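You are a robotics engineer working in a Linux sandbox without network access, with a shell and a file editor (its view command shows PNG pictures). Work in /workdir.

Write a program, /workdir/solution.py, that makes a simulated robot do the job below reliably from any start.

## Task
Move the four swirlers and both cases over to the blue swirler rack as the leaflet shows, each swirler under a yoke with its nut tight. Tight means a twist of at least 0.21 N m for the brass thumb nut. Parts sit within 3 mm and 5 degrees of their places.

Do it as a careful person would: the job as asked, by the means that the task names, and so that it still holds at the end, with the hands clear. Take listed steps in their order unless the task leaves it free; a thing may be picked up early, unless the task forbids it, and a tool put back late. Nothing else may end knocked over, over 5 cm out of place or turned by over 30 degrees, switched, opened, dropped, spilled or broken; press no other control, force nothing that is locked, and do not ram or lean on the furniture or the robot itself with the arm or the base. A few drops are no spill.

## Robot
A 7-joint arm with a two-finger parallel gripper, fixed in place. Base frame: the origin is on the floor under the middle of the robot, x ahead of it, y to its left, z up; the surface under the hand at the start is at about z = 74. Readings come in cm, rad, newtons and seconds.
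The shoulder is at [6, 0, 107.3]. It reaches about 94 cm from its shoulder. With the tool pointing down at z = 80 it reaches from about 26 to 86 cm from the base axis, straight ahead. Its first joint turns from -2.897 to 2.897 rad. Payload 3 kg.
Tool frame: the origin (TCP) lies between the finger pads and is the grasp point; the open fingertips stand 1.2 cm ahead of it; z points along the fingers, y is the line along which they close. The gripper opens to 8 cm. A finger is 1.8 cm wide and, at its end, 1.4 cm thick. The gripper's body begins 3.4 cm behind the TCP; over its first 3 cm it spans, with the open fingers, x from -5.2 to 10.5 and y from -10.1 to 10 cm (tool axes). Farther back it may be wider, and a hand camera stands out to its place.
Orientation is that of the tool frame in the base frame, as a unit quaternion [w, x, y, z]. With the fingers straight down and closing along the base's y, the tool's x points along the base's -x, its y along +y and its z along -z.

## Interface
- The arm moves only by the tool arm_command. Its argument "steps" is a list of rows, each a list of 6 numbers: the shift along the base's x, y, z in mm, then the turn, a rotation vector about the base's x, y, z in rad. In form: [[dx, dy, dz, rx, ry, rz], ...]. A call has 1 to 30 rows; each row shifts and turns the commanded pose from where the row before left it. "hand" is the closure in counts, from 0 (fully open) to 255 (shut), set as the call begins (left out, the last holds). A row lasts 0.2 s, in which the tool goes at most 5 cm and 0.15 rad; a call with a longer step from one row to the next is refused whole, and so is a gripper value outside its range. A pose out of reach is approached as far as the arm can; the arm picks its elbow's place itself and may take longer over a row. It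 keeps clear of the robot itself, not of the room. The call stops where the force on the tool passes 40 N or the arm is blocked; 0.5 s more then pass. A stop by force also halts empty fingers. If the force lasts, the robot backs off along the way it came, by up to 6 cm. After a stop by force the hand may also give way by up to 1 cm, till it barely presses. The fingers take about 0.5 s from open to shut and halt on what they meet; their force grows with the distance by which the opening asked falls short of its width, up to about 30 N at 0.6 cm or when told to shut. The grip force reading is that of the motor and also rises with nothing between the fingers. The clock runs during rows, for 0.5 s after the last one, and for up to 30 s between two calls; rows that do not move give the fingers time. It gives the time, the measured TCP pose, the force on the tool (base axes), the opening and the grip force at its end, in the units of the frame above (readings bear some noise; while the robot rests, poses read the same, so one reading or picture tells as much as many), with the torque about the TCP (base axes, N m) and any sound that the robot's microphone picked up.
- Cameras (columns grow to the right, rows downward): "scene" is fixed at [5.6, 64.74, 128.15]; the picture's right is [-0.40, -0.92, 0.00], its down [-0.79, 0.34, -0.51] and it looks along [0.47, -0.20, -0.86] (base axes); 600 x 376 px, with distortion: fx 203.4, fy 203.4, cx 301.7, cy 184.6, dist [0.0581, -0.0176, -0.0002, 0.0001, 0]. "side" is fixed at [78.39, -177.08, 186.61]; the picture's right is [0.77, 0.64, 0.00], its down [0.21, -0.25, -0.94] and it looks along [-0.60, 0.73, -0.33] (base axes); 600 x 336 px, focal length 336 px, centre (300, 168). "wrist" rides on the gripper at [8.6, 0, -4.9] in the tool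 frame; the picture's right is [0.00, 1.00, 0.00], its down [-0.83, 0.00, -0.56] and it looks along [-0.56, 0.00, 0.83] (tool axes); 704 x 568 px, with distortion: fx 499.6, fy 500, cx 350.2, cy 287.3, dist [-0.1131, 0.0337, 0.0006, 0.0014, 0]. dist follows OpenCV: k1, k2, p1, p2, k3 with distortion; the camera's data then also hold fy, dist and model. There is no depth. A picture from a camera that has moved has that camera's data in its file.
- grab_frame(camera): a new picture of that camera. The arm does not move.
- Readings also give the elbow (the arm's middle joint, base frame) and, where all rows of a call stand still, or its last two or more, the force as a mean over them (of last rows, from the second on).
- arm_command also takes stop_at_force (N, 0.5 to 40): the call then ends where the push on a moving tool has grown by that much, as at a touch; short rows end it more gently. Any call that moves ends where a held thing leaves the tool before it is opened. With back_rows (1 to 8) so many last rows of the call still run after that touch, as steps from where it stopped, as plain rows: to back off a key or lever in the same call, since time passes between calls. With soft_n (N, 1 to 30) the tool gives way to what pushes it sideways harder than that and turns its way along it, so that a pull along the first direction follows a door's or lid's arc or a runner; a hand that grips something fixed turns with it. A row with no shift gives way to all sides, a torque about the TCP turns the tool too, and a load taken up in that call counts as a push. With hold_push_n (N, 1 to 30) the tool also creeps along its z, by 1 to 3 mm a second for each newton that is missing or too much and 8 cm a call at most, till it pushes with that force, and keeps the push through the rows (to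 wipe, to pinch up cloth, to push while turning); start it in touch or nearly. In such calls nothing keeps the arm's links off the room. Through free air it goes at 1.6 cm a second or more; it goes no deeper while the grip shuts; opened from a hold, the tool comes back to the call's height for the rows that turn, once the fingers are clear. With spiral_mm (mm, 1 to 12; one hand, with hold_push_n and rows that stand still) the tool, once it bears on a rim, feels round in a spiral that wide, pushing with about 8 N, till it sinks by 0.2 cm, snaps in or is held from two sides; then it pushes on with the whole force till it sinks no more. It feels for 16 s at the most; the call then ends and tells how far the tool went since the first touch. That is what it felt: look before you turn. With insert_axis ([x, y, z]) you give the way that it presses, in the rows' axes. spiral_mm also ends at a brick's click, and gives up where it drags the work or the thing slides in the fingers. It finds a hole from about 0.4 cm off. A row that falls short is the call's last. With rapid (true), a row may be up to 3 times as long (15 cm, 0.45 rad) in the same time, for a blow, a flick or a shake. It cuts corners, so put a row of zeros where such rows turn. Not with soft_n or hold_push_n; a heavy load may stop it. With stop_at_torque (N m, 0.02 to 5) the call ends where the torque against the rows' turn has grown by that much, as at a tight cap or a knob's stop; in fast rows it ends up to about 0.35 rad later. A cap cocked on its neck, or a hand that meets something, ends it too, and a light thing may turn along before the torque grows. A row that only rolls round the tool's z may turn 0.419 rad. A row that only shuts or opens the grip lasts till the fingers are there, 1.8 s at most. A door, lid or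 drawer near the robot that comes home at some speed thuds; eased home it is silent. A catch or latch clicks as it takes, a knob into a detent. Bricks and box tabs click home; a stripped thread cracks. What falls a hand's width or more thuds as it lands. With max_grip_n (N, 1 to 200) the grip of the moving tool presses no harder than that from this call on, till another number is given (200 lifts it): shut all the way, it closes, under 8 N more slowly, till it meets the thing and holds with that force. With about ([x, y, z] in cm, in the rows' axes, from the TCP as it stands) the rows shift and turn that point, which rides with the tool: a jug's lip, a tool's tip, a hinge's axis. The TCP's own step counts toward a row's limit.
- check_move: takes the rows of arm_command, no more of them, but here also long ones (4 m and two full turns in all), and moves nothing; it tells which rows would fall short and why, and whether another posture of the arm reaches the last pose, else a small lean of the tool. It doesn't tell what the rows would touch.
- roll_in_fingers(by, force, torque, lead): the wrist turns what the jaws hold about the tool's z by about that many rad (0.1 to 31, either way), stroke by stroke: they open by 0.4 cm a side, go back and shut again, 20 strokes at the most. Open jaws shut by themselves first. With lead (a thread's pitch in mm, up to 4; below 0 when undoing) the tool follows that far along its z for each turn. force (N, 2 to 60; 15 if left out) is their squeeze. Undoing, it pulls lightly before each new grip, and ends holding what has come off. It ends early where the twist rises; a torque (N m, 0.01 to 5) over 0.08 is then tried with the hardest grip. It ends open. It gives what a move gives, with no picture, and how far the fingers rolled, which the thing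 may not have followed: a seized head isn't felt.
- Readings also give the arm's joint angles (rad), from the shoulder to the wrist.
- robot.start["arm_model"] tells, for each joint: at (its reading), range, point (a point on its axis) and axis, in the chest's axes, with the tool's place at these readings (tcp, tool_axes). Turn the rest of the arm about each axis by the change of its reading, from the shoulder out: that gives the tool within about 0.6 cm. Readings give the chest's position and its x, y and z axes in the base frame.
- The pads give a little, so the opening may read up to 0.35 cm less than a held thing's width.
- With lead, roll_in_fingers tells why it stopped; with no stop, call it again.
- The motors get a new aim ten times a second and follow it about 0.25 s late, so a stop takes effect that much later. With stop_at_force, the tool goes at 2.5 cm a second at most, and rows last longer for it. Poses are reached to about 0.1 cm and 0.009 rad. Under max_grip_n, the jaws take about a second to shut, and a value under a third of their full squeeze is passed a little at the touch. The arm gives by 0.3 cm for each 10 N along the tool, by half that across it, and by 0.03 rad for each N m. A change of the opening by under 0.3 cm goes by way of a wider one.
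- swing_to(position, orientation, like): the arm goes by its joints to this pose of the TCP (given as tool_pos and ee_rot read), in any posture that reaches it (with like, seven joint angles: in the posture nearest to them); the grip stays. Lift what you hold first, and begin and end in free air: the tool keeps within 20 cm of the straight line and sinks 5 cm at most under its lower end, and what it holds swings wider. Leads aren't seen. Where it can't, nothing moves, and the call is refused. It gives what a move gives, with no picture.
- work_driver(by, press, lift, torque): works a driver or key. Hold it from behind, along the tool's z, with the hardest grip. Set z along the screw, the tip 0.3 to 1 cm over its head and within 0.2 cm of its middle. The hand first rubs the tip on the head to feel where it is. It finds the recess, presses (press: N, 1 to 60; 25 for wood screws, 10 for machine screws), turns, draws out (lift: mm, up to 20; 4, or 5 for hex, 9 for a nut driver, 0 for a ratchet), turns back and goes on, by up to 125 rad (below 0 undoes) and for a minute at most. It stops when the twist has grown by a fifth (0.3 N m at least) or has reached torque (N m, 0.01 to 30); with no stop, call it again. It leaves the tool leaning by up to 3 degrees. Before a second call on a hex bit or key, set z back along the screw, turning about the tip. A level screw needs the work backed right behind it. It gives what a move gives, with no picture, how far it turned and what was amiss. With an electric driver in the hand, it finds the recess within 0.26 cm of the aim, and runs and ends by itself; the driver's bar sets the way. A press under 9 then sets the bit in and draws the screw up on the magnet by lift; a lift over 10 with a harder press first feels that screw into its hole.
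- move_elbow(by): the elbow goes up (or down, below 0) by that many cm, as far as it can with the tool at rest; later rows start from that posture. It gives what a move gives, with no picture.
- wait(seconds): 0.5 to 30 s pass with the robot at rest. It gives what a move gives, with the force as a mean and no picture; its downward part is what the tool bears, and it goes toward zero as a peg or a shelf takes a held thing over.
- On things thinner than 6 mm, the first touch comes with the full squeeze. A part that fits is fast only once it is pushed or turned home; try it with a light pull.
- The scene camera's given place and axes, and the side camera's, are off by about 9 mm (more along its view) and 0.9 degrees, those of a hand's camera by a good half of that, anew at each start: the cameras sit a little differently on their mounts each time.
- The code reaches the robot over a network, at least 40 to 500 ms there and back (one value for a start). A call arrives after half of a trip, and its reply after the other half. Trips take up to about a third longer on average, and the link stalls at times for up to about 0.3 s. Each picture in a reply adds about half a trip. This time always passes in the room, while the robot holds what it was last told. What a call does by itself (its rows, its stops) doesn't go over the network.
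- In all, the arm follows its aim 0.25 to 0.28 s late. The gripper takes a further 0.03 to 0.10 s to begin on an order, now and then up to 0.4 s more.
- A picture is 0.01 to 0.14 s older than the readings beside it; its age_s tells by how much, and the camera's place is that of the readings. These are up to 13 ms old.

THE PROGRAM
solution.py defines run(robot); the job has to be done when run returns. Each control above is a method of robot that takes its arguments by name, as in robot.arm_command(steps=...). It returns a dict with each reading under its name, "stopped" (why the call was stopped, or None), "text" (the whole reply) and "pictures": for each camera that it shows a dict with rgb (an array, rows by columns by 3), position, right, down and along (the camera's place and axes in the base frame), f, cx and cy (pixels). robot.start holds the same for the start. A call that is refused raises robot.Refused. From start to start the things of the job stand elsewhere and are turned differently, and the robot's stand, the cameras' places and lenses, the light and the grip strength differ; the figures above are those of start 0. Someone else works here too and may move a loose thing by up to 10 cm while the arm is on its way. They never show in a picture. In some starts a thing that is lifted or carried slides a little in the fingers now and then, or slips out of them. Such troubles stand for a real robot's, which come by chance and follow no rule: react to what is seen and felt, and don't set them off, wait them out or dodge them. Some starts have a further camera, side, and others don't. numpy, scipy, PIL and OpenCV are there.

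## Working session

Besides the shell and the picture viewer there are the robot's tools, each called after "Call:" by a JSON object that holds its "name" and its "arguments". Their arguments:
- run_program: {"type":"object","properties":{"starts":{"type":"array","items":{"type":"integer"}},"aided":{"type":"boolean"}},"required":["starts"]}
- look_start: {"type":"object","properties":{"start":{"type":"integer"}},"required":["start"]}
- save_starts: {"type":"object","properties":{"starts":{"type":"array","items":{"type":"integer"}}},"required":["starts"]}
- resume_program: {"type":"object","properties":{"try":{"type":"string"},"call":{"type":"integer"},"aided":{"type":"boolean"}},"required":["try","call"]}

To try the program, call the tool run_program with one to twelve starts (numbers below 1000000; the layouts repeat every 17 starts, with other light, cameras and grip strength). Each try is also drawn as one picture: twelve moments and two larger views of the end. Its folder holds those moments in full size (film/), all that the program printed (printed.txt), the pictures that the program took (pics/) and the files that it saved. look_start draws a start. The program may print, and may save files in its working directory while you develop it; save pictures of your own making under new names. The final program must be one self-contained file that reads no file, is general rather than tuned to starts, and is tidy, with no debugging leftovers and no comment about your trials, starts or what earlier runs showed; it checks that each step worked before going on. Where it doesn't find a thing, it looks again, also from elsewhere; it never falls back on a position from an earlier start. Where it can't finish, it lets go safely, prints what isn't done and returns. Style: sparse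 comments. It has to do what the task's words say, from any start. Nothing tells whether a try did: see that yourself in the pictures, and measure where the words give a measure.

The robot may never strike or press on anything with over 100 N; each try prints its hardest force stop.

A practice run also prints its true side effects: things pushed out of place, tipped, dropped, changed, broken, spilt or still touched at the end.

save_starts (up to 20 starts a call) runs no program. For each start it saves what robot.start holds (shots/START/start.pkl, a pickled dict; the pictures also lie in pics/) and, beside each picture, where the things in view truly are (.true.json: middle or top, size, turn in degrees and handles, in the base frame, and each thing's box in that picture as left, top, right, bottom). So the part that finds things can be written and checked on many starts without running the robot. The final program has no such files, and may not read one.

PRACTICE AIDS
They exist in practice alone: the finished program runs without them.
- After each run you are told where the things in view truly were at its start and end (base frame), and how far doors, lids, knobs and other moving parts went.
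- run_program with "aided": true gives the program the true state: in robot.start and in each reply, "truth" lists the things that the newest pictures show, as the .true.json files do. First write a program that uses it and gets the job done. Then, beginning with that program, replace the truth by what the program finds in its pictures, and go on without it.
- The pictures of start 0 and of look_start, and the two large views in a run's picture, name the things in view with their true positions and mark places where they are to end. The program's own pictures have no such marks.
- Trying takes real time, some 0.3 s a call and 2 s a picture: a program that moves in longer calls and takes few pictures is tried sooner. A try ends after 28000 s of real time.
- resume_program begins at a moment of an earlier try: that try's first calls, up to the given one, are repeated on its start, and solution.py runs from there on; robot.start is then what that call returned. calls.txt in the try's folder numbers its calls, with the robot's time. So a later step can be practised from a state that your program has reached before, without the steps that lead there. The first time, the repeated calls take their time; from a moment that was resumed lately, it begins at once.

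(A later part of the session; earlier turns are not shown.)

```bash
cd /workdir && cat src/f_job.py
```

```text
# ---------------------------------------------------------------- the job

# How far each part travels from first meeting its seat until it is home.
DEPTHS = {"swirler": 1.0, "yoke": 3.2, "nut": STUD_Z - THREAD_Z, "pin case": 1.0, "target case": 1.0}
# Views of the rack: x of the point looked at, yaw, lean, distance. Views of the table: x, y, lean.
RACK_VIEWS = ((6, 0, -0.25, 21), (4, 0.8, 0, 22), (-2, 0.5, 0.45, 24), (2, -0.3, 0.45, 24), (-4, -0.8, 0.1, 22),
              (-6, 0, -0.25, 21))
TABLE_VIEWS = ((-35, 3, 0), (-33, -9, 0.3), (0, -10, 0.3), (29, -9, 0.3), (33, 3, 0))
# Views round a spot: yaw, lean.
SPOT_VIEWS = ((0, 0.5), (1.3, 0), (0, -0.15), (-1.3, 0), (-0.7, 0.25), (0.7, 0.25), (2.2, 0.15))
# The hand's swing to either side on a nut, and the twists to try on it in N m, all over the 0.21 asked for.
SWING, TWISTS = 0.6, (0.32, 0.32, 0.3, 0.28, 0.26, 0.25, 0.24, 0.23)


def facing(point, yaw, lean, distance):
    """The tool pose from which the hand camera looks at a point."""
    T = tool_pose((0, 0, 0), yaw, (0, lean))
    return nudged(T, point - apply(T, CAMERA + distance * np.array([-0.5, 0, 0.866])))


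class Job:
    def __init__(self, robot):
        self.robot, self.arm = robot, Arm(robot)
        self.mount, self.scene = np.eye(4), None
        self.part = self.grip = self.held = None

    @property
    def ahead(self):
        return yaw_of(self.scene.rack.T) + QUARTER

    def look(self):
        picture = self.robot.grab_frame(camera="wrist")["pictures"]["wrist"]
        shot = Shot(picture, self.mount, self.arm.tool, self.arm.opening)
        if self.scene:
            self.scene.note(shot)
        return shot

    def dropped(self):
        """Whether the held part is gone; it then counts as lost, somewhere below the hand."""
        part = self.part
        if not part or self.arm.opening > 0.6:
            return False
        part.T, part.score, self.part = self.arm.tool @ self.held, 0.0, None
        part.T[2, 3] -= part.points[:, 2].min() - self.scene.z
        return True

    def check(self, stopped):
        """Raises Trouble if the held part is gone or a move was cut short."""
        if self.dropped():
            raise Trouble("a part slipped out of the fingers")
        if stopped:
            raise Trouble(stopped.split(": ")[-1].split(";")[0])

    def way_to(self, goal, opening=None):
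        if not self.part:
            return route(self.scene, self.arm.aim, goal, opening)
        load = apply(self.held, self.part.shape.creases[::2, 0])
        least = clear_above(apply(self.arm.aim, load), self.arm.aim) - 0.2
        lifts = [nudged(self.arm.aim, (least + more) * UP) for more in range(5)]
        free = gaps(np.array([apply(T, load) for T in lifts]), self.scene.bodies(self.part)) > 0.5
        way = route(self.scene, lifts[free.argmax()], goal, self.arm.opening, load, self.part)
        return way and [lifts[free.argmax()]] + way

    def go(self, goal, opening=None):
        way = self.way_to(goal, opening)
        if way is None or not self.arm.reaches(*way):
            raise Trouble("there is no clear way for the arm")
        options = {"speed": 16} if self.part else {"hand": closure(opening)}
        for stage in stages(self.scene, [self.arm.aim] + way):
            self.mind_forearm(stage[0])
            self.check(self.arm.move(*stage, **options))

    def mind_forearm(self, goal):
        """Raises the elbow while the forearm would have less room on the way to a goal than was planned."""
        tools = np.array(path(self.arm.aim, goal)[1])
        usual = posture(tools)[2]
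        planned = min(link_room(self.scene, tools, likely_twists(tools)).min(), 2)
        for _ in range(8):
            gap = link_room(self.scene, tools, [usual + self.arm.twist - usual[0]]).min()
            if gap > planned - 0.3 or not self.arm.raise_elbow():
                return
            dev("elbow", planned, gap, usual[0], self.arm.twist)

    def gets_to(self, goal, opening=None):
        with suppress(Trouble):
            self.go(goal, opening)
            return True
        return False

    def home(self, roll=0.0, height=34, lean=0.0):
        front = bearing(apply(self.scene.rack.T, (0, -8, 0)))
        return from_polar(45, front, self.scene.z + height, 0, 0, lean) @ level(yaw=-roll)

    def rest(self):
        """Takes the empty hand up in front of the rack, as upright as the arm's posture allows."""
        for _ in range(10):
            stands = itertools.product((0, to_polar(self.arm.aim)[3]), ((34, 0), (24, -0.35), (24, -0.6)))
            if any(self.gets_to(self.home(roll, *stand), self.arm.opening) for roll, stand in stands):
                return
            if self.arm.tool[2, 3] > self.scene.z + 20:
                return
            self.arm.move(nudged(self.arm.aim, 4 * UP), stop_at_force=8)
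        raise Trouble("the hand could not be raised")

    def relax(self):
        """Gives a cramped arm its usual posture again."""
        if self.arm.cramped:
            dev("relax", self.arm.reading["joint angles"])
            self.rest()
            dev("raised", self.arm.reading["joint angles"], to_polar(self.arm.tool))
            self.arm.swing(self.home())
            dev("relaxed", self.arm.reading["joint angles"], self.arm.reading["stopped"])

    def visit(self, views):
        """Pictures from those of the views that can be reached."""
        for view in views:
            while spare_reach([view])[0] < 0.5 and to_polar(view)[0] > 50:
                view = from_polar(*to_polar(view) - np.eye(6)[0])
            if spare_reach([view])[0] > 0 and np.min(room(self.scene, [view], 8)) > 1.5:
                self.relax()
                if self.gets_to(view, 8):
                    yield self.look()

    # ------------------------------------------------------------ finding things

    def find_rack(self):
        guesses = [guess for picture in self.robot.start["pictures"].values() for guess in rack_guesses(Shot(picture))]
        stands = [(np.clip(norm(place[:2] - SHOULDER[:2]) - 7, 32, 52), bearing(place))
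                  for _, place in sorted(guesses, key=lambda guess: -guess[0])[:2]]
        for radius, around in stands + [(38, around) for around in (0, 0.4, 0.8, 1.2, 1.6, -0.4, -0.8, -1.2, -1.6)]:
            self.check(self.arm.move(from_polar(radius, around, TABLE_Z + 28, 0, 0, 0), arc=True, hand=0))
            shots = [self.look()]
            rack = match_rack(shots[0], TABLE_Z, 0.6)
            if rack is not None:
                break
        else:
            raise Trouble("the rack was not found")
        for x, yaw, lean, distance in RACK_VIEWS:
            self.check(self.arm.move(facing(apply(rack, (x, 0, 2.75)), yaw_of(rack) + QUARTER + yaw, lean, distance)))
            shots.append(self.look())
        self.mount, rack = calibrate(shots, rack)
        self.scene = Scene(rack, shots)

    def table_views(self, yaw=0.0):
        return [tool_pose(apply(self.scene.frame, (x + 15 * yaw, y - 2, 29)), self.ahead + yaw, (0, lean))
                for x, y, lean in TABLE_VIEWS]

    def survey(self):
        shots = list(self.visit(self.table_views()))
        for shot, kind in itertools.product(shots, COUNTS):
            self.scene.discover(shot, kind)
        for shot in shots:
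            self.scene.discover_pots(shot)
        for kind in COUNTS:
            self.seek(kind)

    def circle(self, spot):
        """Looks from all sides at a spot near which missing parts may lie."""
        shots = []
        for shot in self.visit(facing(spot, bearing(spot) + yaw, lean, 27) for yaw, lean in SPOT_VIEWS):
            shots.append(shot)
            if len(shots) == 3:
                self.scene.review(shots, spot)
            if len(shots) >= 3:
                for kind in filter(self.scene.missing, COUNTS):
                    self.scene.locate(shots, kind, spot)
                for kind in filter(self.scene.missing, COUNTS):
                    self.scene.discover(shot, kind)
                if not any(map(self.scene.missing, COUNTS)):
                    return

    def seek(self, kind):
        """Looks for missing parts of a kind: where they last were, then all over the table."""
        def leads():
            yield from [part.middle for part in scene.parts if part.kind == kind and not part.score]
            for yaw in (0.5, -0.5):
                patches = []
                for shot in self.visit(view for view in self.table_views(yaw) if scene.missing(kind)):
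                    scene.discover(shot, kind)
                    dev("seek", kind, scene.missing(kind))
                    unexplained = np.float32(scene.evidence(shot, kind) > 0.5)
                    patches += spots(shot, unexplained, SHAPES[kind], scene.frame, FIELD)
                yield from [spot for _, spot in sorted(patches, key=lambda patch: -patch[0])[:2]]

        scene = self.scene
        for spot in leads():
            if scene.missing(kind):
                self.circle(spot)

    def spot(self, part):
        """Looks at a part; tells whether it still lies where it did."""
        before = part.points
        self.scene.track(self.look(), part)
        dev("spot", part.score, norm(part.points - before, axis=1).max(), part=part)
        return part.score > 0 and norm(part.points - before, axis=1).max() < 0.6

    # ------------------------------------------------------------ handling parts

    def approach(self, part, tool, opening):
        """Brings the fingers to just over a part; tool is their goal in the part's frame."""
        view = lookout(self.scene, part, above(part, part.T @ tool), opening)
        for stand in [None] if view is None else [view, None]:
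            self.go(above(part, part.T @ tool) if stand is None else stand, opening)
            if not self.spot(part):
                raise Trouble(f"the {part.kind} is not where it was")
        self.mind_forearm(part.T @ tool)

    def take(self, part, grip):
        self.approach(part, grip.tool, grip.opening)
        top = self.arm.aim
        stopped = self.arm.creep(part.T @ grip.tool, 0.3, stop_at_force=6)
        if not stopped:
            self.arm.grip(0)
        dev("closed", self.arm.opening, self.arm.reading["gripper_force"], self.arm.reading["contact_force"])
        if stopped or abs(self.arm.opening - grip.width + 0.1) > 0.35:
            self.arm.grip(grip.opening)
            self.arm.move(top)
            part.score = 0.0
            raise Trouble(f"the fingers missed the {part.kind}")
        self.part, self.grip = part, grip
        self.held = nudged(grip.held, apply(inv(self.arm.tool), self.arm.aim[:3, 3]) * [1, 0, 1])
        self.gauge(CLOSING)

    def gauge(self, spread):
        """Measures how the held part sits in the fingers; returns how far it has moved in them."""
        shot, part = self.look(), self.part
        part.T = shot.tool @ self.held
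        before = part.points
        self.scene.track_held(shot, part, spread)
        self.held = inv(shot.tool) @ part.T
        dev("gauge", part.score, norm(part.points - before, axis=1).max(), part=part)
        return norm(part.points - before, axis=1).max()

    def put(self, base, place, depth):
        """Lowers the held part to its place in the frame of the body base, and lets go of it."""
        def over(height):
            return nudged(base.T @ place @ inv(self.held), height * UP)

        def height():
            return self.arm.tool[2, 3] - over(0)[2, 3]

        self.go(over(max(depth + 0.9, 1.3)))
        for _ in range(3):
            for _ in range(3):
                if self.gauge(SLIDING) < 0.3:
                    break
                self.check(self.arm.move(over(depth + 0.9), speed=6))
            self.check(self.arm.creep(over(depth + 0.3), 0.12))
            self.arm.creep(over(-0.35), 0.15, stop_at_force=5)
            dev("lowered", height(), (self.arm.tool - over(0))[:2, 3], self.arm.reading["contact_force"])
            for options in ({}, {"spiral_mm": 3}, {"spiral_mm": 4})[int(height() > depth - 0.1):]:
                self.check(None)
                if height() > 0.25 and depth:
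                    self.arm.press(**options)
                    dev("felt", options, height(), (self.arm.tool - over(0))[:2, 3], self.arm.reading["contact_force"])
            self.check(None)
            if height() < 0.25 or not depth:
                return self.release()
            self.check(self.arm.creep(nudged(self.arm.tool, (depth + 0.9 - height()) * UP), 0.4))
        raise Trouble(f"the {self.part.kind} would not go home")

    def release(self):
        part, self.part = self.part, None
        part.T = self.arm.tool @ self.held
        part.score = SURE if tilt_of(part.T) < 0.1 else 0.0
        self.arm.creep(self.arm.tool)
        self.arm.grip(self.grip.width + 0.8)
        self.check(self.arm.creep(above(part, self.arm.aim), 0.5))

    def draw_out(self, part):
        """Slides a part out of a corner under one fingertip; tells whether there was a way to try it."""
        for tool, shift in slides(self.scene, part):
            if self.arm.reaches(tool) and self.way_to(nudged(tool, UP), 8):
                break
        else:
            return False
        dev("draw", strain(self.scene, tool, 8, 1.5, part), to_polar(tool), shift)
        tool = inv(part.T) @ tool
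        self.approach(part, tool, 8)
        if self.arm.creep(nudged(part.T @ tool, -0.5 * UP), 0.1, stop_at_force=3):
            dev("pressed", (self.arm.tool - part.T @ tool)[:3, 3], self.arm.reading["contact_force"])
            self.arm.press()
            self.arm.creep(nudged(self.arm.aim, shift), 0.3, hold_push_n=5, insert_axis=[0, 0, -1])
            dev("drawn", self.arm.reading["contact_force"], self.arm.reading["stopped"])
            part.T = nudged(part.T, shift)
        self.check(self.arm.creep(nudged(self.arm.aim, 1.3 * UP), 0.4))
        self.spot(part)
        return True

    def make_room(self, part):
        """Moves the nearest of the other loose parts away from a part, if they are what is in the way."""
        others = [other for kind in COUNTS for other in self.scene.loose(kind) if 0 < apart(other.T, part.T) < 22]
        cleared = copy.copy(self.scene)
        cleared.parts = [other for other in self.scene.parts if other not in others]
        if plans(cleared, part, [], cleared.clearings(part)) or cleared.stands(part) and any(slides(cleared, part)):
            for other in sorted(others, key=lambda other: apart(other.T, part.T)):
                cost, grip, end = self.plan(other, [], part)
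                if cost < np.inf:
                    self.take(other, grip)
                    return self.put(Body(None, end), np.eye(4), 0)
        raise Trouble(f"the {part.kind} is out of the hand's reach")

    def plan(self, part, goals, shun=None):
        for cost, grip, end in plans(self.scene, part, goals, self.scene.clearings(part, shun))[:8]:
            tool = part.T @ grip.tool
            if self.arm.reaches(tool, end @ inv(grip.held)) and self.way_to(above(part, tool), grip.opening):
                return cost, grip, end
        return np.inf, None, None

    def choose(self, goals):
        """The part that is easiest to move next, with the cost, grip and end of the move."""
        best = None
        parts = [part for kind in goals for part in self.scene.loose(kind)]
        fallen = [part for part in parts if not self.scene.stands(part)]
        for part in sorted(fallen or parts, key=lambda part: norm(part.middle - SHOULDER)):
            plan = (part, *self.plan(part, turns_of(part.kind, self.scene.rack.T @ goals[part.kind])))
            best = min(best or plan, plan, key=lambda plan: plan[1])
            if best[1] < 1:
                break
        if best is None:
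            raise Trouble(f"no further {' or '.join(goals)} was found")
        dev("plan", best[1], best[2] and to_polar(best[0].T @ best[2].tool), best[2] and best[2].width, part=best[0])
        return best

    def confirm(self, part, place):
        """Looks whether a part is in its place on the rack."""
        at = apply(self.scene.rack.T @ place, part.shape.middle)
        for shot in self.visit(facing(at, self.ahead + yaw, 0, 17) for yaw in (0, 0.5, -0.5)):
            if self.scene.in_place(shot, part, place):
                return
        part.score = 0.0
        raise Trouble(f"the {part.kind} is not seen in its place")

    def advance(self, goals):
        """Makes one move toward one of the goals; returns the part if that has brought it to its place."""
        for kind, place in goals.items():
            self.seek(kind)
            for part in self.scene.loose(kind):
                if Body(part.shape, self.scene.rack.T @ place).distance(part.points).max() < 0.25:
                    return part
        self.relax()
        part, cost, grip, end = self.choose(goals)
        if cost > (3.2 if self.scene.stands(part) else 12) and part.kind != "swirler" and self.draw_out(part):
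            return None
        if grip is None:
            return self.make_room(part)
        place = inv(self.scene.rack.T) @ end
        self.take(part, grip)
        if apart(place, goals[part.kind]) > 0.1:
            return self.put(Body(None, end), np.eye(4), 0)
        self.put(self.scene.rack, place, DEPTHS[part.kind])
        return part

    def bring(self, goals):
        """Brings one part to the place on the rack that goals gives for its kind."""
        troubles = []
        for _ in range(25):
            try:
                if part := self.advance(goals):
                    self.confirm(part, goals[part.kind])
                    return part
            except Trouble as trouble:
                dev("TROUBLE", str(trouble))
                troubles.append(str(trouble))
                if troubles.count(str(trouble)) > 3:
                    raise
                self.put_aside()
        raise Trouble(f"no {' or '.join(goals)} could be brought to its place")

    def put_aside(self):
        """Sets down what the fingers hold: on a free spot of the table if there is a way to one."""
        if not self.part:
            return
        self.held = self.grip.held
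        for ends in stopovers(self.part, self.scene.clearings(self.part)) + [self.grip.origin]:
            cost, end = best_end(self.scene, self.part, self.grip, ends)
            if cost < np.inf and self.gets_to(nudged(end @ inv(self.held), 3 * UP)) or not self.part:
                break
        if self.part and not self.dropped():
            drop = apply(self.arm.aim @ self.held, self.part.shape.creases[:, 0])[:, 2].min() - self.scene.z
            self.arm.creep(nudged(self.arm.aim, -drop * UP), 0.3, stop_at_force=10)
            self.release()

    def tighten(self, nut, x):
        """Runs a nut down its stud, stroke by stroke, and twists it tight."""
        def at(swing, z=7.0):
            return tool_pose(apply(self.scene.rack.T, (x, POST_Y, z)), self.ahead + swing)

        def stroke(step, torque):
            arm.follow([arm.aim] + between(arm.aim, at(SWING), span(0, 1, 1 / 3)[1:]), hand=closure(3.6))
            if step < 0.1:
                arm.grip(0)
            stopped = arm.follow([at(-swing) for swing in span(-SWING, SWING, step)], hand=255, stop_at_torque=torque)
            dev("stroke" if step > 0.1 else "twist", torque, to_polar(arm.tool)[3] - to_polar(at(SWING))[3], arm.opening, arm.reading["moment"][2], arm.force, stopped and stopped[:50])
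            if abs(arm.opening - 2.7) > 0.35:
                raise Trouble("the nut is not between the fingers")
            return "torque" in (stopped or "")

        arm = self.arm
        self.go(at(SWING, 10), 3.8)
        try:
            self.check(arm.creep(at(SWING), 0.35, stop_at_force=6))
            seated = any(stroke(0.4, 0.12) for _ in range(60))
            if not (seated and any(stroke(0.045, twist) for twist in TWISTS)):
                raise Trouble("the nut did not come tight")
        finally:
            arm.grip(3.8)
            arm.creep(nudged(arm.aim, 3 * UP), 0.6)
        self.confirm(nut, level(x, POST_Y, YOKE_Z))

    def fasten(self, x):
        """Puts a nut on a stud and tightens it."""
        nut = self.bring({"nut": level(x, POST_Y, THREAD_Z)})
        try:
            self.tighten(nut, x)
        except Trouble as trouble:
            dev("TROUBLE", str(trouble))
            self.overview()
            self.tighten(nut, x)

    def overview(self):
        views = (facing(apply(self.scene.rack.T, (x, 0, 4)), self.ahead, 0.15, 26) for x in (-8, 8))
        return list(self.visit(views))

    def inspect(self):
        """Looks whether every part has stayed in its place."""
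        shots = self.overview()
        for part in self.scene.parts:
            place = part.place
            if not any(self.scene.in_place(shot, part, place) for shot in shots):
                self.confirm(part, place)

    def steps(self):
        """The leaflet's steps in their order, each with its name."""
        def case():
            del pockets[self.bring(pockets).kind]

        pockets = {kind: level(x, 0, PLATE_Z, QUARTER) for kind, x in POCKETS.items()}
        seats = list(enumerate(SEATS, 1))
        return ([("finding the rack", self.find_rack), ("finding the parts", self.survey)]
                + [(f"swirler {n}", partial(self.bring, {"swirler": level(x, 0, PLATE_Z)})) for n, x in seats]
                + [(f"yoke {n}", partial(self.bring, {"yoke": level(x, 0, POST_Z, QUARTER)})) for n, x in seats]
                + [(f"nut {n}", partial(self.fasten, x)) for n, x in seats]
                + [("case 1", case), ("case 2", case), ("the last check", self.inspect)])

    def withdraw(self):
        """Lets go, and takes the hand up and away from the work."""
        if self.scene:
            self.put_aside()
            self.rest()


def run(robot):
    job = Job(robot)
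    steps = job.steps()
    try:
        while steps:
            steps[0][1]()
            del steps[0]
    except (Trouble, robot.Refused) as trouble:
        print(f"Stopped: {trouble}. Not done: {', '.join(name for name, _ in steps)}.")
    else:
        print("All parts are in their places and the nuts are tight.")
    try:
        job.withdraw()
    except (Trouble, robot.Refused) as trouble:
        print(f"The hand is not clear of the work: {trouble}.")
```

```bash
cd /workdir && cat src/d_scene.py src/e_plan.py
```

```text
# ---------------------------------------------------------------- the scene

FIELD = (58, 28)
SURE = 0.55
PAD = 0.3
# How freely a held part may have shifted and turned, in the tool's axes.
CLOSING = np.array([0.1, 0.08, 0.02, 0.01, 0.015, 0.08])
SLIDING = np.array([0.05, 0.04, 0.1, 0.01, 0.015, 0.08])
SWINGING = np.array([0.25, 0.05, 0.3, 0.03, 0.3, 0.15])


class Scene:
    """What is known of the table: the rack, the parts and what stands in the way."""

    def __init__(self, rack, shots):
        self.rack, self.frame = Body(RACK, rack), rack @ level(0, 2)
        self.parts, self.pots = [], []
        front = apply(rack, lattice(span(-25, 25, 1), span(-14, -8, 1), [0]))
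        self.table = np.median(np.concatenate([sample(shot.rgb, shot.project(front))[in_view(shot, front, ())]
                                               for shot in shots]), axis=0)
        self.cells = apply(self.frame, lattice(*(span(-half, half, 1) for half in FIELD), [0]))
        self.bare = np.zeros(len(self.cells), bool)
        shifts = lattice(span(-4, 4, 0.2), span(-1, 1, 0.2), [0]) @ rack[:3, :3].T
        leaflet = search(shots[0], LEAFLET, [rack @ pose((0, 10.3, 4.1), (1.082, 0, 0))], shifts)[1]
        self.leaflet = Body(LEAFLET_ROOM, fit(shots, LEAFLET, leaflet, 0.3 * ON_TABLE, reach=0.5))
        self.backdrop = Body(BACKDROP, rack)
        self.fixed = [self.rack, self.leaflet, self.backdrop, Body(PEDESTAL, np.eye(4))]

    @property
    def z(self):
        return self.frame[2, 3]

    @property
    def plan(self):
        return np.float32(self.bare).reshape(2 * FIELD[0] + 1, -1)

    def bodies(self, but=None):
        return [body for body in self.fixed + self.pots + self.parts if body is not but]

    def found(self):
        return [part for part in self.parts if part.score]

    def screens(self, part):
        """The bodies that may hide some of the part."""
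        return self.fixed[:3] + [p for p in self.found() if p is not part and apart(p.T, part.T) < 14]

    def loose(self, kind):
        return [part for part in self.found() if part.kind == kind and not part.placed]

    def stands(self, part):
        """Whether a part stands upright on the table."""
        return tilt_of(part.T) < 0.1 and abs(part.points[:, 2].max() - self.z - part.shape.high[2]) < 0.3

    def missing(self, kind):
        return COUNTS[kind] - sum(part.kind == kind for part in self.found())

    def move_rack(self, T):
        for part in self.parts:
            if part.placed:
                part.T = T @ inv(self.rack.T) @ part.T
        self.rack.T = T

    def note(self, shot):
        """Takes in the rack's place and the bare table from a new picture."""
        shot.tints = shot.colours(self.table)
        self.bare |= sample(shot.tints["table"] * shot.free, shot.project(self.cells)) > 0.9
        rack, count = fit_rack(shot, self.rack.T, (0.6, 0.3, 0.12))
        if count >= 4:
            self.move_rack(rack)
        elif (rack := match_rack(shot, self.z, 0.2)) is not None:
            self.move_rack(rack)

    def rate(self, shot, part, T):
        return likeness(shot, shot.tints[part.kind], part.shape, T, self.screens(part))

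    def track(self, shot, part):
        """Follows a part that lies near its last place; its score falls to 0 if it isn't there."""
        yaws = [0] if part.kind in ROUND and tilt_of(part.T) < 0.1 else span(-0.15, 0.15, 0.05)
        guess = search(shot, part.shape, [nudged(part.T, turn=yaw * UP) for yaw in yaws], square(1, 0.2))[1]
        fits = [fit([shot], part.shape, T, ON_TABLE, others=self.screens(part)) for T in (part.T, guess)]
        score, T = max(((self.rate(shot, part, T)[0], T) for T in fits), key=lambda rated: rated[0])
        part.T, part.score = (T, score) if score > 0.8 * SURE else (part.T, 0.0)

    def in_place(self, shot, part, place):
        """Whether the picture shows a part at a place in the rack's frame; the part then counts as placed."""
        home = self.rack.T @ place
        T = fit([shot], part.shape, home, 0.2 * ON_TABLE, others=self.screens(part), reach=0.2)
        score = self.rate(shot, part, T)[0]
        part.place = None
        if score > 0.4 and apart(T, home) < 0.3 and norm(turn_between(T, home)) < 0.08:
            part.T, part.score, part.place = T, score, place
        dev("confirm", score, apart(T, home), part=part)
        return part.placed

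    def track_held(self, shot, part, spread):
        """Follows a part that may have slid or swung in the fingers."""
        pads = shot.tool @ level(z=PAD)

        def best(xs, zs, pitches, spread):
            yaws = span(-0.18, 0.18, 0.03) if part.kind == "yoke" else [0]
            poses = [pads @ pose(turn=turn) @ inv(pads) @ part.T for turn in lattice([0], pitches, yaws)]
            guess = search(shot, part.shape, poses, lattice(xs, [0], zs) @ pads[:3, :3].T, 0.2)[1]
            fits = [fit([shot], part.shape, part.T, spread, pads, start=T) for T in (part.T, guess)]
            rated = [(self.rate(shot, part, T), T) for T in fits]
            return max((((score - 0.4) * seen, score, T) for (score, seen), T in rated), key=lambda found: found[0])

        found = best(span(-0.15, 0.15, 0.15), span(-0.15, 0.6, 0.15), [0], spread)
        if found[1] < 0.72 and spread is not CLOSING:
            other = best(span(-0.75, 0.75, 0.15), span(-0.6, 1.05, 0.15), span(-0.56, 0.56, 0.07), SWINGING)
            if other[0] > 1.2 * max(found[0], 0) and other[1] > found[1] + 0.05:
                found = other
        _, part.score, part.T = found

    def discover(self, shot, kind):
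        """Adds the parts of a kind that the picture shows standing on the table."""
        shape = SHAPES[kind]
        colour = shot.tints[kind] * shot.free * (1 - self.leaflet.silhouette(shot))
        yaws = [0] if kind in ROUND else np.arange(0, np.pi, np.pi / 30)
        shifts = square(1.25, 0.25) if shape.high[2] < 2 else square(2.7, 0.3)
        for _, spot in spots(shot, colour, shape, self.frame, FIELD):
            cost, T = search(shot, shape, [level(*spot, yaw) for yaw in yaws], shifts)
            if cost < 0.7:
                T = fit([shot], shape, T, ON_TABLE)
                score, seen = likeness(shot, shot.tints[kind], shape, T, self.fixed[:3])
                self.admit(Body(shape, T, kind, score * min(seen + 0.1, 1)))

    def review(self, shots, near):
        """Follows the loose parts near a point; those that the pictures fail to show count as lost."""
        for part in [part for part in self.found() if not part.placed and norm(part.middle - near) < 16]:
            ratings = [self.rate(shot, part, part.T) for shot in shots]
            if max([score for score, seen in ratings if seen > 0.7], default=1) < SURE:
                self.track(shots[np.argmax(ratings, axis=0)[1]], part)

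    def evidence(self, shot, kind):
        """1 where a picture has a kind's colour and nothing known explains that, -1 where it clearly lacks it."""
        def covered(bodies):
            mask = np.max([body.silhouette(shot) for body in [self.leaflet, *self.pots, *bodies]], axis=0)
            return cv2.dilate(mask, np.ones((5, 5), np.uint8))

        alike = [part for part in self.found() if part.kind == kind or {part.kind, kind} <= GREY]
        colour = cv2.morphologyEx(shot.tints[kind], cv2.MORPH_CLOSE, np.ones((9, 9), np.uint8))
        return np.float32(shot.free * np.where(colour, 1 - 0.75 * covered(alike), covered(self.found()) - 1.0))

    def locate(self, shots, kind, near):
        """Adds a part that has fallen near a point, however it lies, from pictures taken all round it."""
        shape, axes = SHAPES[kind], (span(-15, 15, 0.3), span(-15, 15, 0.3), span(-0.6, 12, 0.3))
        cells = lattice(*axes) + [*near[:2], self.z]
        taken = np.min([body.distance(cells, 0) for body in self.fixed + self.pots + self.found()]
                       + [cells[:, 2] - self.z], axis=0) < -0.1
        table = cv2.morphologyEx(np.pad(self.plan, 13), cv2.MORPH_CLOSE, np.ones((25, 25), np.uint8))
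        on_table = sample(table, (apply(inv(self.frame), cells)[:, :2] + FIELD + 13)[:, ::-1])
        worth = np.mean([sample(self.evidence(shot, kind), shot.project(cells)) for shot in shots], axis=0)
        worth = (np.minimum(worth, on_table) - 3 * taken).reshape([len(axis) for axis in axes])
        best = Body(shape, pose(near), kind)
        for T in itertools.islice(fill(cells, worth, shape), 25):
            best = max(best, self.settle(shots, Body(shape, T, kind)), key=lambda part: part.score)
            if best.score > 0.8:
                break
        dev("locate", len(shots), best.score, part=best)
        self.admit(best)

    def settle(self, shots, part):
        """Fits a roughly known part to several pictures, and rates it."""
        if part.kind not in ROUND and tilt_of(part.T) > 1.9:
            part.T = part.T @ pose(2 * part.shape.middle, (np.pi, 0, 0))
        for reach in (0.6, 0.3):
            part.T = fit(shots, part.shape, part.T, ANYHOW, pose(part.middle), self.screens(part), reach)
        if part.kind in ROUND:
            part.T = part.T @ level(yaw=np.arctan2(part.T[2, 1], part.T[2, 0]))
        if self.stands(part):
            flat = level(*part.middle[:2], self.z, yaw_of(part.T))
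            part.T = fit(shots, part.shape, flat, ON_TABLE, others=self.screens(part))
        scores, seen = np.transpose([self.rate(shot, part, part.T) for shot in shots])
        gap = min(part.points[:, 2].min() - self.z, *(body.distance(part.points).min() for body in self.screens(part)))
        part.score = scores @ seen / max(seen.sum(), 1.5) * (gap < 1.5)
        return part

    def admit(self, new):
        """Takes in a part that is seen surely enough, in place of a lost one or of those that it overlaps."""
        same = [part for part in self.parts if part.kind == new.kind]
        rivals = [part for part in self.found() if part.distance(apply(new.T, new.shape.inside), 0).min() < -0.2]
        if not rivals and len(same) == COUNTS[new.kind]:
            rivals = [min(same, key=lambda part: (part.placed, part.score, apart(part.T, new.T)))]
        if new.score > SURE and all(new.score > part.score and not part.placed for part in rivals):
            self.parts = [part for part in self.parts if part not in rivals] + [new]

    def discover_pots(self, shot):
        for score, spot in spots(shot, shot.tints["pot"] * shot.free, POT_FOOT, self.frame, FIELD):
            around = sample(shot.tints["table"], shot.project(spot + rim(0, 0, 0, 0, 6.5, 0, 1)[0])).mean()
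            if score > 0.6 and around > 0.45 and all(body.distance(spot[None] + UP) > 3 for body in self.bodies()):
                self.pots.append(Body(POT, pose(spot)))

    def clearings(self, part, shun=None):
        """Places on the bare table with room round them, the roomiest and handiest first."""
        cells = self.cells[cv2.blur(self.plan, (11, 11), borderType=cv2.BORDER_CONSTANT).ravel() > 0.85]
        room = np.min([body.distance(cells + 0.5 * UP, 12) for body in self.bodies(part)], axis=0)
        worth = (np.minimum(room, 9) - 0.2 * abs(norm(cells[:, :2] - SHOULDER[:2], axis=1) - 55)
                 - 0.05 * norm(cells - part.middle, axis=1))
        if shun:
            worth += np.minimum(norm(cells - shun.middle, axis=1), 28)
        found = []
        for cell in cells[np.argsort(-worth)]:
            if len(found) < 6 and all(norm(cell - other) > 5 for other in found):
                found.append(cell)
        return found


# ---------------------------------------------------------------- planning

def shell(xs, ys, zs, step):
    points = lattice(*(span(*ends, step) for ends in (xs, ys, zs)))
    return points[((points == points.min(0)) | (points == points.max(0))).any(1)]


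HAND = np.r_[lattice(span(-2, 2, 0.6), span(-10.1, 10.1, 0.6), [-3.4]),
             shell((-2.2, 2.2), (-10.3, 10.3), (-12.6, -4.2), 1.3),
             shell((-5.3, -3), (-1.3, 1.3), (-8.4, -4.1), 0.9),
             shell((2, 9), (-1, 1), (-10.5, -7), 1.2),
             shell((4, 9), (-3, 3), (-15, -11), 2),
             apply(pose(CAMERA, (0, -0.594, 0)), shell((-1.3, 1.3), (-1.7, 1.7), (-4.6, 0.2), 0.7))]
LEANS = span(-0.9, 0.9, 0.1)
UPPER_ARM, FOREARM, CRANK, LINK = 32.7, 39.3, 0.21, 5.3


def fingers(opening):
    return np.r_[finger(opening, -1), finger(opening, 1)]


def wrist(tools, twist=0.0):
    """The wrist's centre, and the centres of balls of radius LINK that cover the arm's last links."""
    at, along = tools[:, :3, 3], tools[:, :3, 2]
    angle = last_joint(tools, at - SHOULDER) + twist
    axis = np.sin(angle)[:, None] * tools[:, :3, 0] + np.cos(angle)[:, None] * tools[:, :3, 1]
    top = at - 20.7 * along
    centre = top + 8.8 * np.cross(axis, along)
    balls = [top + z * along for z in (7.7, 2, -4)] + [centre + y * axis for y in (0, 4, 7.5)] + [(top + centre) / 2]
    return centre, np.stack(balls, 1)


def posture(tools):
    """The arm's stretch and the wrist's bend and twist for each tool pose, with the elbow at its highest."""
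    way, along = wrist(tools)[0] - SHOULDER, tools[:, :3, 2]
    stretch, ahead = norm(way, axis=1), unit(way * (1 - UP))
    corner = np.arccos(np.clip((FOREARM ** 2 + stretch ** 2 - UPPER_ARM ** 2) / (2 * FOREARM * stretch), -1, 1))
    slope = corner - np.arcsin(way[:, 2] / stretch) + CRANK
    bend = np.arctan2(-along[:, 2], (along * ahead).sum(1)) - slope
    forearm = np.cos(slope)[:, None] * ahead - np.sin(slope)[:, None] * UP
    kink = norm(np.cross(forearm, along), axis=1)
    return stretch, bend, wrap(last_joint(tools, forearm) - last_joint(tools, way), np.pi) * kink / (kink + 0.12)


def spare_reach(tools):
    """How far each pose is from stretching or folding the arm fully, or bending the wrist back to its end."""
    stretch, bend, _ = posture(np.array(tools))
    return np.min([71.2 - stretch, stretch - 22, 5 * (bend + 0.55)], axis=0)


def likely_twists(tools):
    """The wrist's twists to allow for once the elbow has been raised."""
    usual = posture(tools)[2]
    return 0, usual - 0.15, usual + 0.15


def link_room(scene, tools, twists):
    """For each tool pose, the least gap round the arm's last links over some twists of the wrist."""
    balls = np.concatenate([wrist(np.array(tools), twist)[1] for twist in twists], axis=1)
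    return np.min([body.distance(balls, 9).min(1) for body in scene.fixed[1:3] + scene.pots], axis=0) - LINK


def gaps(points, bodies):
    flat = points.reshape(-1, 3)
    middle, radius = flat.mean(0), norm(flat - flat.mean(0), axis=1).max()
    near = [body for body in bodies if body.distance(middle[None], 0) < radius + 3]
    return np.min([body.distance(points, 3).min(1) for body in near] + [np.full(len(points), 3.0)], axis=0)


def room(scene, tools, opening, held=None, but=None):
    """For each tool pose, the gap round the fingers and the points that they hold, and that round the hand."""
    tools, bodies = np.array(tools), scene.bodies(but)
    tips = fingers(opening) if held is None else np.r_[fingers(opening), held]
    tips, hand = (points @ tools[:, :3, :3].transpose(0, 2, 1) + tools[:, None, :3, 3] for points in (tips, HAND))
    links = link_room(scene, tools, likely_twists(tools))
    return gaps(tips, bodies), np.min([gaps(hand, bodies), hand[..., 2].min(1) - scene.z, links], axis=0)


def strain(scene, tool, opening, rise, but=None):
    """How awkward it is to come down by rise to this pose; inf where it can't be done."""
    tools = [nudged(tool, z * UP) for z in span(0, rise, 2)]
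    reach, roll = spare_reach(tools).min(), to_polar(tool)[3]
    if reach < 0 or not -1.9 < roll < 3.5:
        return np.inf
    tips, hand = np.min(room(scene, tools, opening, but=but), axis=1)
    if tips < 0.15 or hand < 0.35:
        return np.inf
    return 0.1 * abs(roll) + 2.5 * max(1.4 - hand, 0) ** 2 + 2 * max(0.35 - tips, 0) + 0.3 * max(1.5 - reach, 0)


def holds(part):
    """Where a part may be held: cost, the point between the pads, the line they close along and the width there."""
    def across(yaw):
        return level(yaw=yaw)[:3, 1]

    tilt = tilt_of(part.T)
    if part.kind in ROUND:
        rings = [(0, 1.3 if 0.6 < tilt < 2 else 1.1, 2.8)]
        if part.kind == "swirler":
            rings = [(0, 4.9, 2.6)] + [(1, 1.6, 4.8)] * bool(tilt > 0.6)
        ways = [(cost, (0, 0, z), across(yaw), width) for cost, z, width in rings for yaw in np.arange(12) * np.pi / 12]
    elif part.kind == "yoke":
        ways = [(0.4 * abs(yaw), (0, 0, 1.1), across(yaw), 3.8) for yaw in (0, -0.3, 0.3, -0.55, 0.55)]
        ways += [(0.17 * x, (side * x, 0, 1.1), across(0), width)
                 for x, width in ((3.05, 1.26), (POST_Y, 2)) for side in (-1, 1)]
        ways += [(0.2 * x, (side * x, side * y, 0.5), UP, 1.1)
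                 for x, y in ((0, 1.6), (3, 0), (4.8, 0), (5.8, 0)) for side in (-1, 1)]
    else:
        z = 3.3 if tilt < 0.8 else 2.2
        ways = [(0.25 * abs(x), (x, 0, z), across(0), 4.4) for x in (0, -1.5, 1.5)]
        ways += [(0.8 + 0.3 * abs(y), (0, y, z), across(QUARTER), 7) for y in ([0] if tilt < 0.8 else (-1, 1))]
        ways += [(0.5, (0, y, 1.9), UP, 3.8) for y in (-1.4, 1.4)]
    return [(cost, point, flip * line, width) for cost, point, line, width in ways for flip in (1, -1)]


class Grip:
    """A way to take a part: where it lay, the tool's pose on it, and its pose in the closed fingers."""

    def __init__(self, part, cost, tool, squared, width):
        self.cost, self.width, self.opening = cost, width, np.clip(width + 1.3, 2.8, 8)
        self.origin, self.tool, self.held = part.T, inv(part.T) @ tool, inv(squared) @ part.T


def grips(part):
    found, foot = [], part.points[:, 2].min()
    for cost, point, line, width in holds(part):
        closing = part.T[:3, :3] @ line
        if abs(closing[2]) > (0.3 if part.kind in ROUND else 0.75):
            continue
        yaw, slope = np.arctan2(-closing[0], closing[1]), np.arcsin(closing[2])
        frame = level(*apply(part.T, point), yaw) @ pose(turn=(slope, 0, 0))
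        tips = fingers(max(width + 1.3, 2.8))
        for lean in LEANS:
            hand = pose(turn=(0, lean, 0)) @ DOWN @ level(z=-PAD)
            slant = (tilt_of(frame @ hand @ DOWN) + tilt_of(inv(part.T) @ frame @ hand @ DOWN)) / 2
            for side in (0, -0.07, 0.07, -0.14, 0.14) + (-0.3, 0.3, -0.5, 0.5) * (width < 2):
                tool = frame @ pose(turn=(side, 0, 0)) @ hand
                lift = max(foot + 0.2 - apply(tool, tips)[:, 2].min(), 0)
                if lift < (0.45 if part.kind == "yoke" else 0.75 if tilt_of(part.T) < 2 else 1.1):
                    found.append(Grip(part, cost + 1.5 * slant + 5 * abs(side),
                                      nudged(tool, lift * UP), nudged(frame @ hand, lift * UP), width))
    return sorted(found, key=lambda grip: grip.cost)


def clear_above(points, tool):
    """How far the tool must rise for its fingertips to be over some points."""
    return points[:, 2].max() + 2.1 - tool[2, 3]


def above(part, tool):
    return nudged(tool, clear_above(part.points, tool) * UP)


def path(A, B, step=1.5):
    length = norm(B[:3, 3] - A[:3, 3]) + 12 * norm((to_polar(B) - to_polar(A))[3:])
    return length, between(A, B, span(0, 1, step / max(length, step)))


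def passable(scene, A, B, opening, held=None, but=None, margin=1.1, arriving=False):
    """Whether the straight way is clear; it may be tight where it begins and, when arriving, where it ends."""
    length, tools = path(A, B)
    if spare_reach(tools).min() < min(spare_reach([A])[0], 0) - 0.1:
        return False
    first, last = np.min(room(scene, [A, B], opening, held, but), axis=0)
    slack = np.linspace(0, 0.08 * length, len(tools)) - 0.2
    need = np.minimum(np.minimum(first + slack, margin), max(last, 0.3) + slack[::-1] if arriving else np.inf)
    return all((np.min(room(scene, tools[i::4], opening, held, but), axis=0) > need[i::4]).all()
               for i in (2, 0, 1, 3) if i < len(tools))


def waypoints(scene, A, B, held):
    """Poses round both ends of a move and, for a carried part, round the rack."""
    def shifted(T, shifts):
        return [nudged(T, shift) for shift in shifts @ scene.rack.T[:3, :3].T if shift.any()]

    found, into = [], inv(scene.rack.T)
    for T in (A, B):
        x, y, _ = (into @ T)[:3, 3]
        aside, forward = np.sign(x) * span(0, 12 * (y > 10), 6), np.unique([0, -4, min(-4 - y, 0)])
        found += shifted(T, lattice(aside, forward, (0, 3, 7, 13, 20)))
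    if held is not None:
        points = apply(into @ B, held)
        side = np.sign((into @ A)[0, 3])
        x, y = side * (RACK.high[0] + 1.5 - (side * points[:, 0]).min()), RACK.low[1] - 1.5 - points[:, 1].max()
        heights = np.r_[np.array([clear_above(apply(B, held), B) - 0.2, 3, 5.2]) - points[:, 2].min(), 0, 1.2]
        pocket = side * POCKETS["target case"] - points[:, 0].mean()
        found += shifted(B, lattice((0, x, pocket), (0, y), heights)) + shifted(A, lattice((-7, 0, 7), (-7, 7), [0]))
    return found


def route(scene, A, B, opening, held=None, but=None):
    """The poses to pass on a clear way from A to B, or None. Carried parts stay low and beside the work."""
    poses = [A, B] + waypoints(scene, A, B, held)
    loads = np.array([apply(inv(scene.rack.T) @ T, np.zeros((1, 3)) if held is None else held) for T in poses])
    feet = np.c_[loads[..., :2].mean(1), loads[..., 2].min(1)]
    lengths = norm(feet[:, None] - feet, axis=2)
    if held is not None:
        x, y, z = np.linspace(feet[:, None], feet, 25).T
        over_work = (abs(x) < RACK.high[0] + 2) & (y > RACK.low[1] - 2)
        lengths *= np.mean(1 + 0.25 * z + over_work * (1 + 0.25 * np.clip(z - 3, 0, 9) ** 2), axis=2)
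    clearance = np.min(room(scene, poses, opening, held, but), axis=0) * (spare_reach(poses) > 0)
    for margin, toll in ((1.1, 5), (0.4, 5), (0.4, 1e4)):
        usable = np.r_[True, True, clearance[2:] > margin]
        costs, clear = (lengths + toll) * np.outer(usable, usable), set()
        for _ in range(250):
            onward, way = dijkstra(costs, indices=1, return_predecessors=True)[1], [0]
            if onward[0] < 0:
                break
            while way[-1] != 1:
                way.append(onward[way[-1]])
            for i, j in zip(way, way[1:]):
                if (i, j) not in clear and not passable(scene, poses[i], poses[j], opening, held, but, margin, j == 1):
                    costs[i, j] = costs[j, i] = 0
                    break
                clear.add((i, j))
            else:
                return [poses[i] for i in way[1:]]
    return None


def stages(scene, way):
    """Splits a way into runs, which are short where a badly placed forearm might meet something."""
    runs = [[]]
    for A, B in zip(way, way[1:]):
        tools = path(A, B, 4.5)[1][1:]
        tight = link_room(scene, tools, (-0.75, 0, 0.75)) < 0.5
        for i, T in enumerate(tools):
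            if tight[i]:
                runs.append([])
            if tight[i:i + 2].any() or T is tools[-1]:
                runs[-1].append(T)
    return [run for run in runs if run]


def lookout(scene, part, tool, opening):
    """A pose over the tool's, from which the hand camera has the part in view, or None."""
    def worth(T):
        x, y, z = apply(inv(T), part.middle) - CAMERA
        centred = abs(np.arctan2(-x, z) - 0.55) + abs(np.arctan2(y, z))
        return min(np.min(room(scene, [T], opening)), 2) - 2 * max(centred - 0.2, 0) - 0.08 * apart(T, tool)

    rise = max(scene.z + 9.5 - tool[2, 3], 4)
    shifts = lattice((0, -3, 3, -6, 6), (0, -3, -6), (rise, rise / 2)) @ scene.frame[:3, :3].T
    views = sorted((nudged(tool, shift) for shift in shifts), key=worth, reverse=True)
    return next((T for T in views if passable(scene, tool, T, opening)), None)


def best_end(scene, part, grip, ends):
    """(strain, pose) for the easiest of the poses in which the part might be left."""
    best, opening = (np.inf, None), grip.width + 0.8
    tools = np.reshape(ends, (-1, 4, 4)) @ inv(grip.held)
    lowest = (tools[:, 2, :3] @ fingers(opening).T).min(1) + tools[:, 2, 3]
    tools = tools[(tools[:, 2, 2] < -0.55) & (lowest > scene.z + 0.05)]
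    for roll, tool in sorted(((abs(to_polar(tool)[3]), tool) for tool in tools), key=lambda pair: pair[0]):
        if 0.1 * roll < best[0]:
            best = min(best, (strain(scene, tool, opening, 3, part), tool @ grip.held), key=lambda pair: pair[0])
    return best


def turns_of(kind, T):
    count = 16 if kind in ROUND else 2
    return [T @ level(yaw=2 * np.pi * i / count) for i in range(count)]


def stopovers(part, places):
    """Groups of poses on the bare table to leave a part in; one that has toppled may be righted in stages."""
    stances = [[level(yaw=yaw) for yaw in (0, -0.4, 0.4)]]
    axes = np.eye(3)[[0, 1] if part.kind in POCKETS else [1] if part.kind in ROUND else [0]]
    for tilt in (0.35, 1.15, 1.4) if part.kind == "yoke" else (0.35, 0.52, QUARTER, 1.83, 1.92, np.pi):
        if tilt_of(part.T) > max(tilt - 0.7, 0.6):
            leant = [pose(turn=tilt * axis) @ pose(-part.shape.middle) for axis in axes]
            stances.append([level(z=0.15 - Body(part.shape, T).points[:, 2].min(), yaw=yaw) @ T
                            for T in leant for yaw in np.arange(8) * np.pi / 4])
    return [level(*place, bearing(place)) @ np.concatenate([turns_of(part.kind, T) for T in poses])
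            for poses in stances for place in places]


def plans(scene, part, goals, places):
    """(cost, grip, end) for the best ways to bring the part to one of the goal poses, or else to a stopover."""
    found, detours = [], []
    for grip in grips(part):
        if len(found) >= 3 and grip.cost > min(plan[0] for plan in found):
            break
        tool = part.T @ grip.tool
        cost = grip.cost + strain(scene, tool, grip.opening, clear_above(part.points, tool))
        if cost < np.inf:
            more, end = best_end(scene, part, grip, goals * (grip.width > 2.2))
            if more < np.inf:
                found.append((cost + more, grip, end))
            else:
                detours.append((cost + 2, grip))
    groups = stopovers(part, places)
    for cost, grip in sorted(detours, key=lambda pair: pair[0]):
        for ends in groups:
            least = cost + 1.2 * tilt_of(ends[0])
            if sum(plan[0] < least + 0.5 for plan in found) >= 4:
                break
            more, end = best_end(scene, part, grip, ends)
            if more < np.inf:
                found.append((least + more, grip, end))
                break
    return sorted(found, key=lambda plan: plan[0])


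def presses(scene, part, heading):
    """Poses that put one tip of the open fingers on a part, best behind its middle lest it tip; the easiest first."""
    top, found = np.array([*part.middle[:2], part.points[:, 2].max()]), []
    if part.kind == "yoke":
        top += min((1.9 * side * part.T[:3, 0] for side in (-1, 1)), key=lambda way: way @ (top - SHOULDER))
    backs = (0.4, 0.2, 0) if part.kind == "nut" else [0]
    for lean, side in sorted(lattice(LEANS[1:-1], (0, 0.08)), key=lambda slant: abs(slant) @ (1.5, 5)):
        least = 1.5 * abs(lean) + 5 * side
        if sum(cost < least for cost, _ in found) >= 10:
            break
        for yaw, tip in lattice(np.arange(48) * np.pi / 24, (-1, 1)):
            edge = level(-np.clip(6 * lean, -0.9, 0.9), 4.7 * tip, 1.2)
            centred = level(*top, yaw) @ pose(turn=(side * tip, 0, 0)) @ pose(turn=(0, lean, 0)) @ DOWN @ inv(edge)
            for i, back in enumerate(backs):
                tool = nudged(centred, -back * heading)
                cost = least + i + strain(scene, tool, 8, 1.5, part)
                if cost < np.inf:
                    found.append((cost, tool))
                    break
    return [tool for _, tool in sorted(found, key=lambda press: press[0])]


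def ways_out(scene, part):
    """Shifts over the table that give a part more room, the best first."""
    def worth(shift):
        there = np.array([[*(part.middle + shift)[:2], scene.z + 3]])
        return (sum(min(body.distance(there, 20)[0], 12) for body in (scene.rack, scene.backdrop))
                + min(2, *(body.distance(part.points + shift, 3).min() for body in scene.bodies(part)))
                - 0.25 * max(norm(there - SHOULDER), 65))

    shifts = [shift for length in (2, 4) for shift in rim(0, 0, 0, 0, length, 0, 2)[0]
              if scene.bare[norm((scene.cells - part.middle - shift)[:, :2], axis=1) < 4.5].mean() > 0.6
              and worth(shift) > worth(0) + 1]
    return sorted(shifts, key=worth, reverse=True)


def slides(scene, part):
    """(pose, shift) for sliding a part out of a tight spot under one fingertip, the easiest first."""
    shifts = ways_out(scene, part)
    for tool in presses(scene, part, unit(shifts[0]))[:20] if shifts else ():
        load = apply(inv(tool), part.points)
        for shift in shifts:
            if passable(scene, tool, nudged(tool, shift), 8, load, part, 0.35):
                yield tool, shift
                break
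```

```bash
cd /workdir && ls runs/028_start207 runs/028_start207/pics | tail -50; wc -l runs/028_start207/calls.txt; tail -70 runs/028_start207/calls.txt | cut -c1-220; cat tmp/calls.py tmp/show.py
```

```text
500_wrist.json
500_wrist.png
578_wrist.json
578_wrist.png
587_wrist.json
587_wrist.png
590_wrist.json
590_wrist.png
595_wrist.json
595_wrist.png
598_wrist.json
598_wrist.png
601_wrist.json
601_wrist.png
604_wrist.json
604_wrist.png
608_wrist.json
608_wrist.png
612_wrist.json
612_wrist.png
616_wrist.json
616_wrist.png
619_wrist.json
619_wrist.png
622_wrist.json
622_wrist.png
626_wrist.json
626_wrist.png
630_wrist.json
630_wrist.png
633_wrist.json
633_wrist.png
636_wrist.json
636_wrist.png
639_wrist.json
639_wrist.png
643_wrist.json
643_wrist.png
647_wrist.json
647_wrist.png
651_wrist.json
651_wrist.png
654_wrist.json
654_wrist.png
657_wrist.json
657_wrist.png
661_wrist.json
661_wrist.png
665_wrist.json
665_wrist.png
615 runs/028_start207/calls.txt
546 802.8 s check_move
547 806.6 s arm_command
548 806.7 s grab_frame
549 806.9 s check_move
550 809.9 s arm_command
551 810.0 s grab_frame
552 810.3 s check_move
553 813.3 s arm_command
554 813.4 s grab_frame
555 819.3 s check_move
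556 819.9 s check_move
557 822.3 s arm_command
558 822.3 s grab_frame
559 822.8 s check_move
560 824.0 s arm_command
561 825.1 s arm_command
562 825.2 s grab_frame
563 825.7 s check_move
564 828.9 s arm_command
565 829.0 s grab_frame
566 829.2 s check_move
567 832.2 s arm_command
568 832.3 s grab_frame
569 832.6 s check_move
570 835.6 s arm_command
571 835.7 s grab_frame
572 841.3 s check_move
573 841.9 s check_move
574 844.3 s arm_command
575 844.3 s grab_frame
576 844.8 s check_move
577 846.0 s arm_command
578 847.1 s arm_command
579 847.2 s grab_frame
580 847.7 s check_move
581 850.9 s arm_command
582 851.0 s grab_frame
583 851.3 s check_move
584 854.4 s arm_command
585 854.5 s grab_frame
586 854.8 s check_move
587 857.8 s arm_command
588 857.9 s grab_frame
589 866.2 s check_move
590 866.7 s check_move
591 869.1 s arm_command
592 869.2 s grab_frame
593 869.6 s check_move
594 870.8 s arm_command
595 872.0 s arm_command
596 872.0 s grab_frame
597 872.5 s check_move
598 875.7 s arm_command
599 875.8 s grab_frame
600 876.1 s check_move
601 878.1 s arm_command
602 878.2 s grab_frame
603 878.5 s check_move
604 880.6 s arm_command
605 880.7 s grab_frame
606 887.2 s check_move
607 887.7 s check_move
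608 889.6 s arm_command
609 889.7 s grab_frame
610 890.1 s check_move
611 891.3 s arm_command
612 892.5 s arm_command
613 892.6 s grab_frame
614 893.2 s check_move
615 897.6 s arm_command
import sys,pickle,numpy as np
np.set_printoptions(precision=2,suppress=True,linewidth=200)
D=pickle.load(open(f'/workdir/runs/{sys.argv[1]}_start{sys.argv[2]}/dev.pkl','rb'))
for i in range(int(sys.argv[3]),int(sys.argv[4])+1):
    n,k,o=D['calls'][i-1]; k=dict(k); st=np.array(k.pop('steps',[[0]*6]))
    if n in('grab_frame','check_move'): print(i,n); continue
    print(i,len(st),st.sum(0),k,'t',o['t'],o['tool_pos'],'F',o['contact_force'],'M',o['moment'],'op',o['opening'],o['gripper_force'],(o['stopped'] or '')[8:60], o['joint angles'] if len(sys.argv)>5 else '')
exec(open('/workdir/tmp/lib.py').read())
# show.py scale run:start:p,p,p ...
k=float(sys.argv[1]); ims=[]
for a in sys.argv[2:]:
    run,st,ps=a.split(':'); D=load(run,st)
    for p in ps.split(','):
        im=cv2.resize(bgr(pic(D['pics'][int(p)])),None,fx=k,fy=k,interpolation=cv2.INTER_AREA); im=(255*(im/255.)**0.75).astype(np.uint8)
        cv2.putText(im,f'{st}:{p}',(4,16),0,0.5,(0,255,255),1); ims.append(im)
n=min(len(ims),int(1750//ims[0].shape[1])); ims+=[ims[0]*0]*(-len(ims)%n)
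cv2.imwrite('/workdir/tmp/o.png',np.vstack([np.hstack(ims[i:i+n]) for i in range(0,len(ims),n)]))
```

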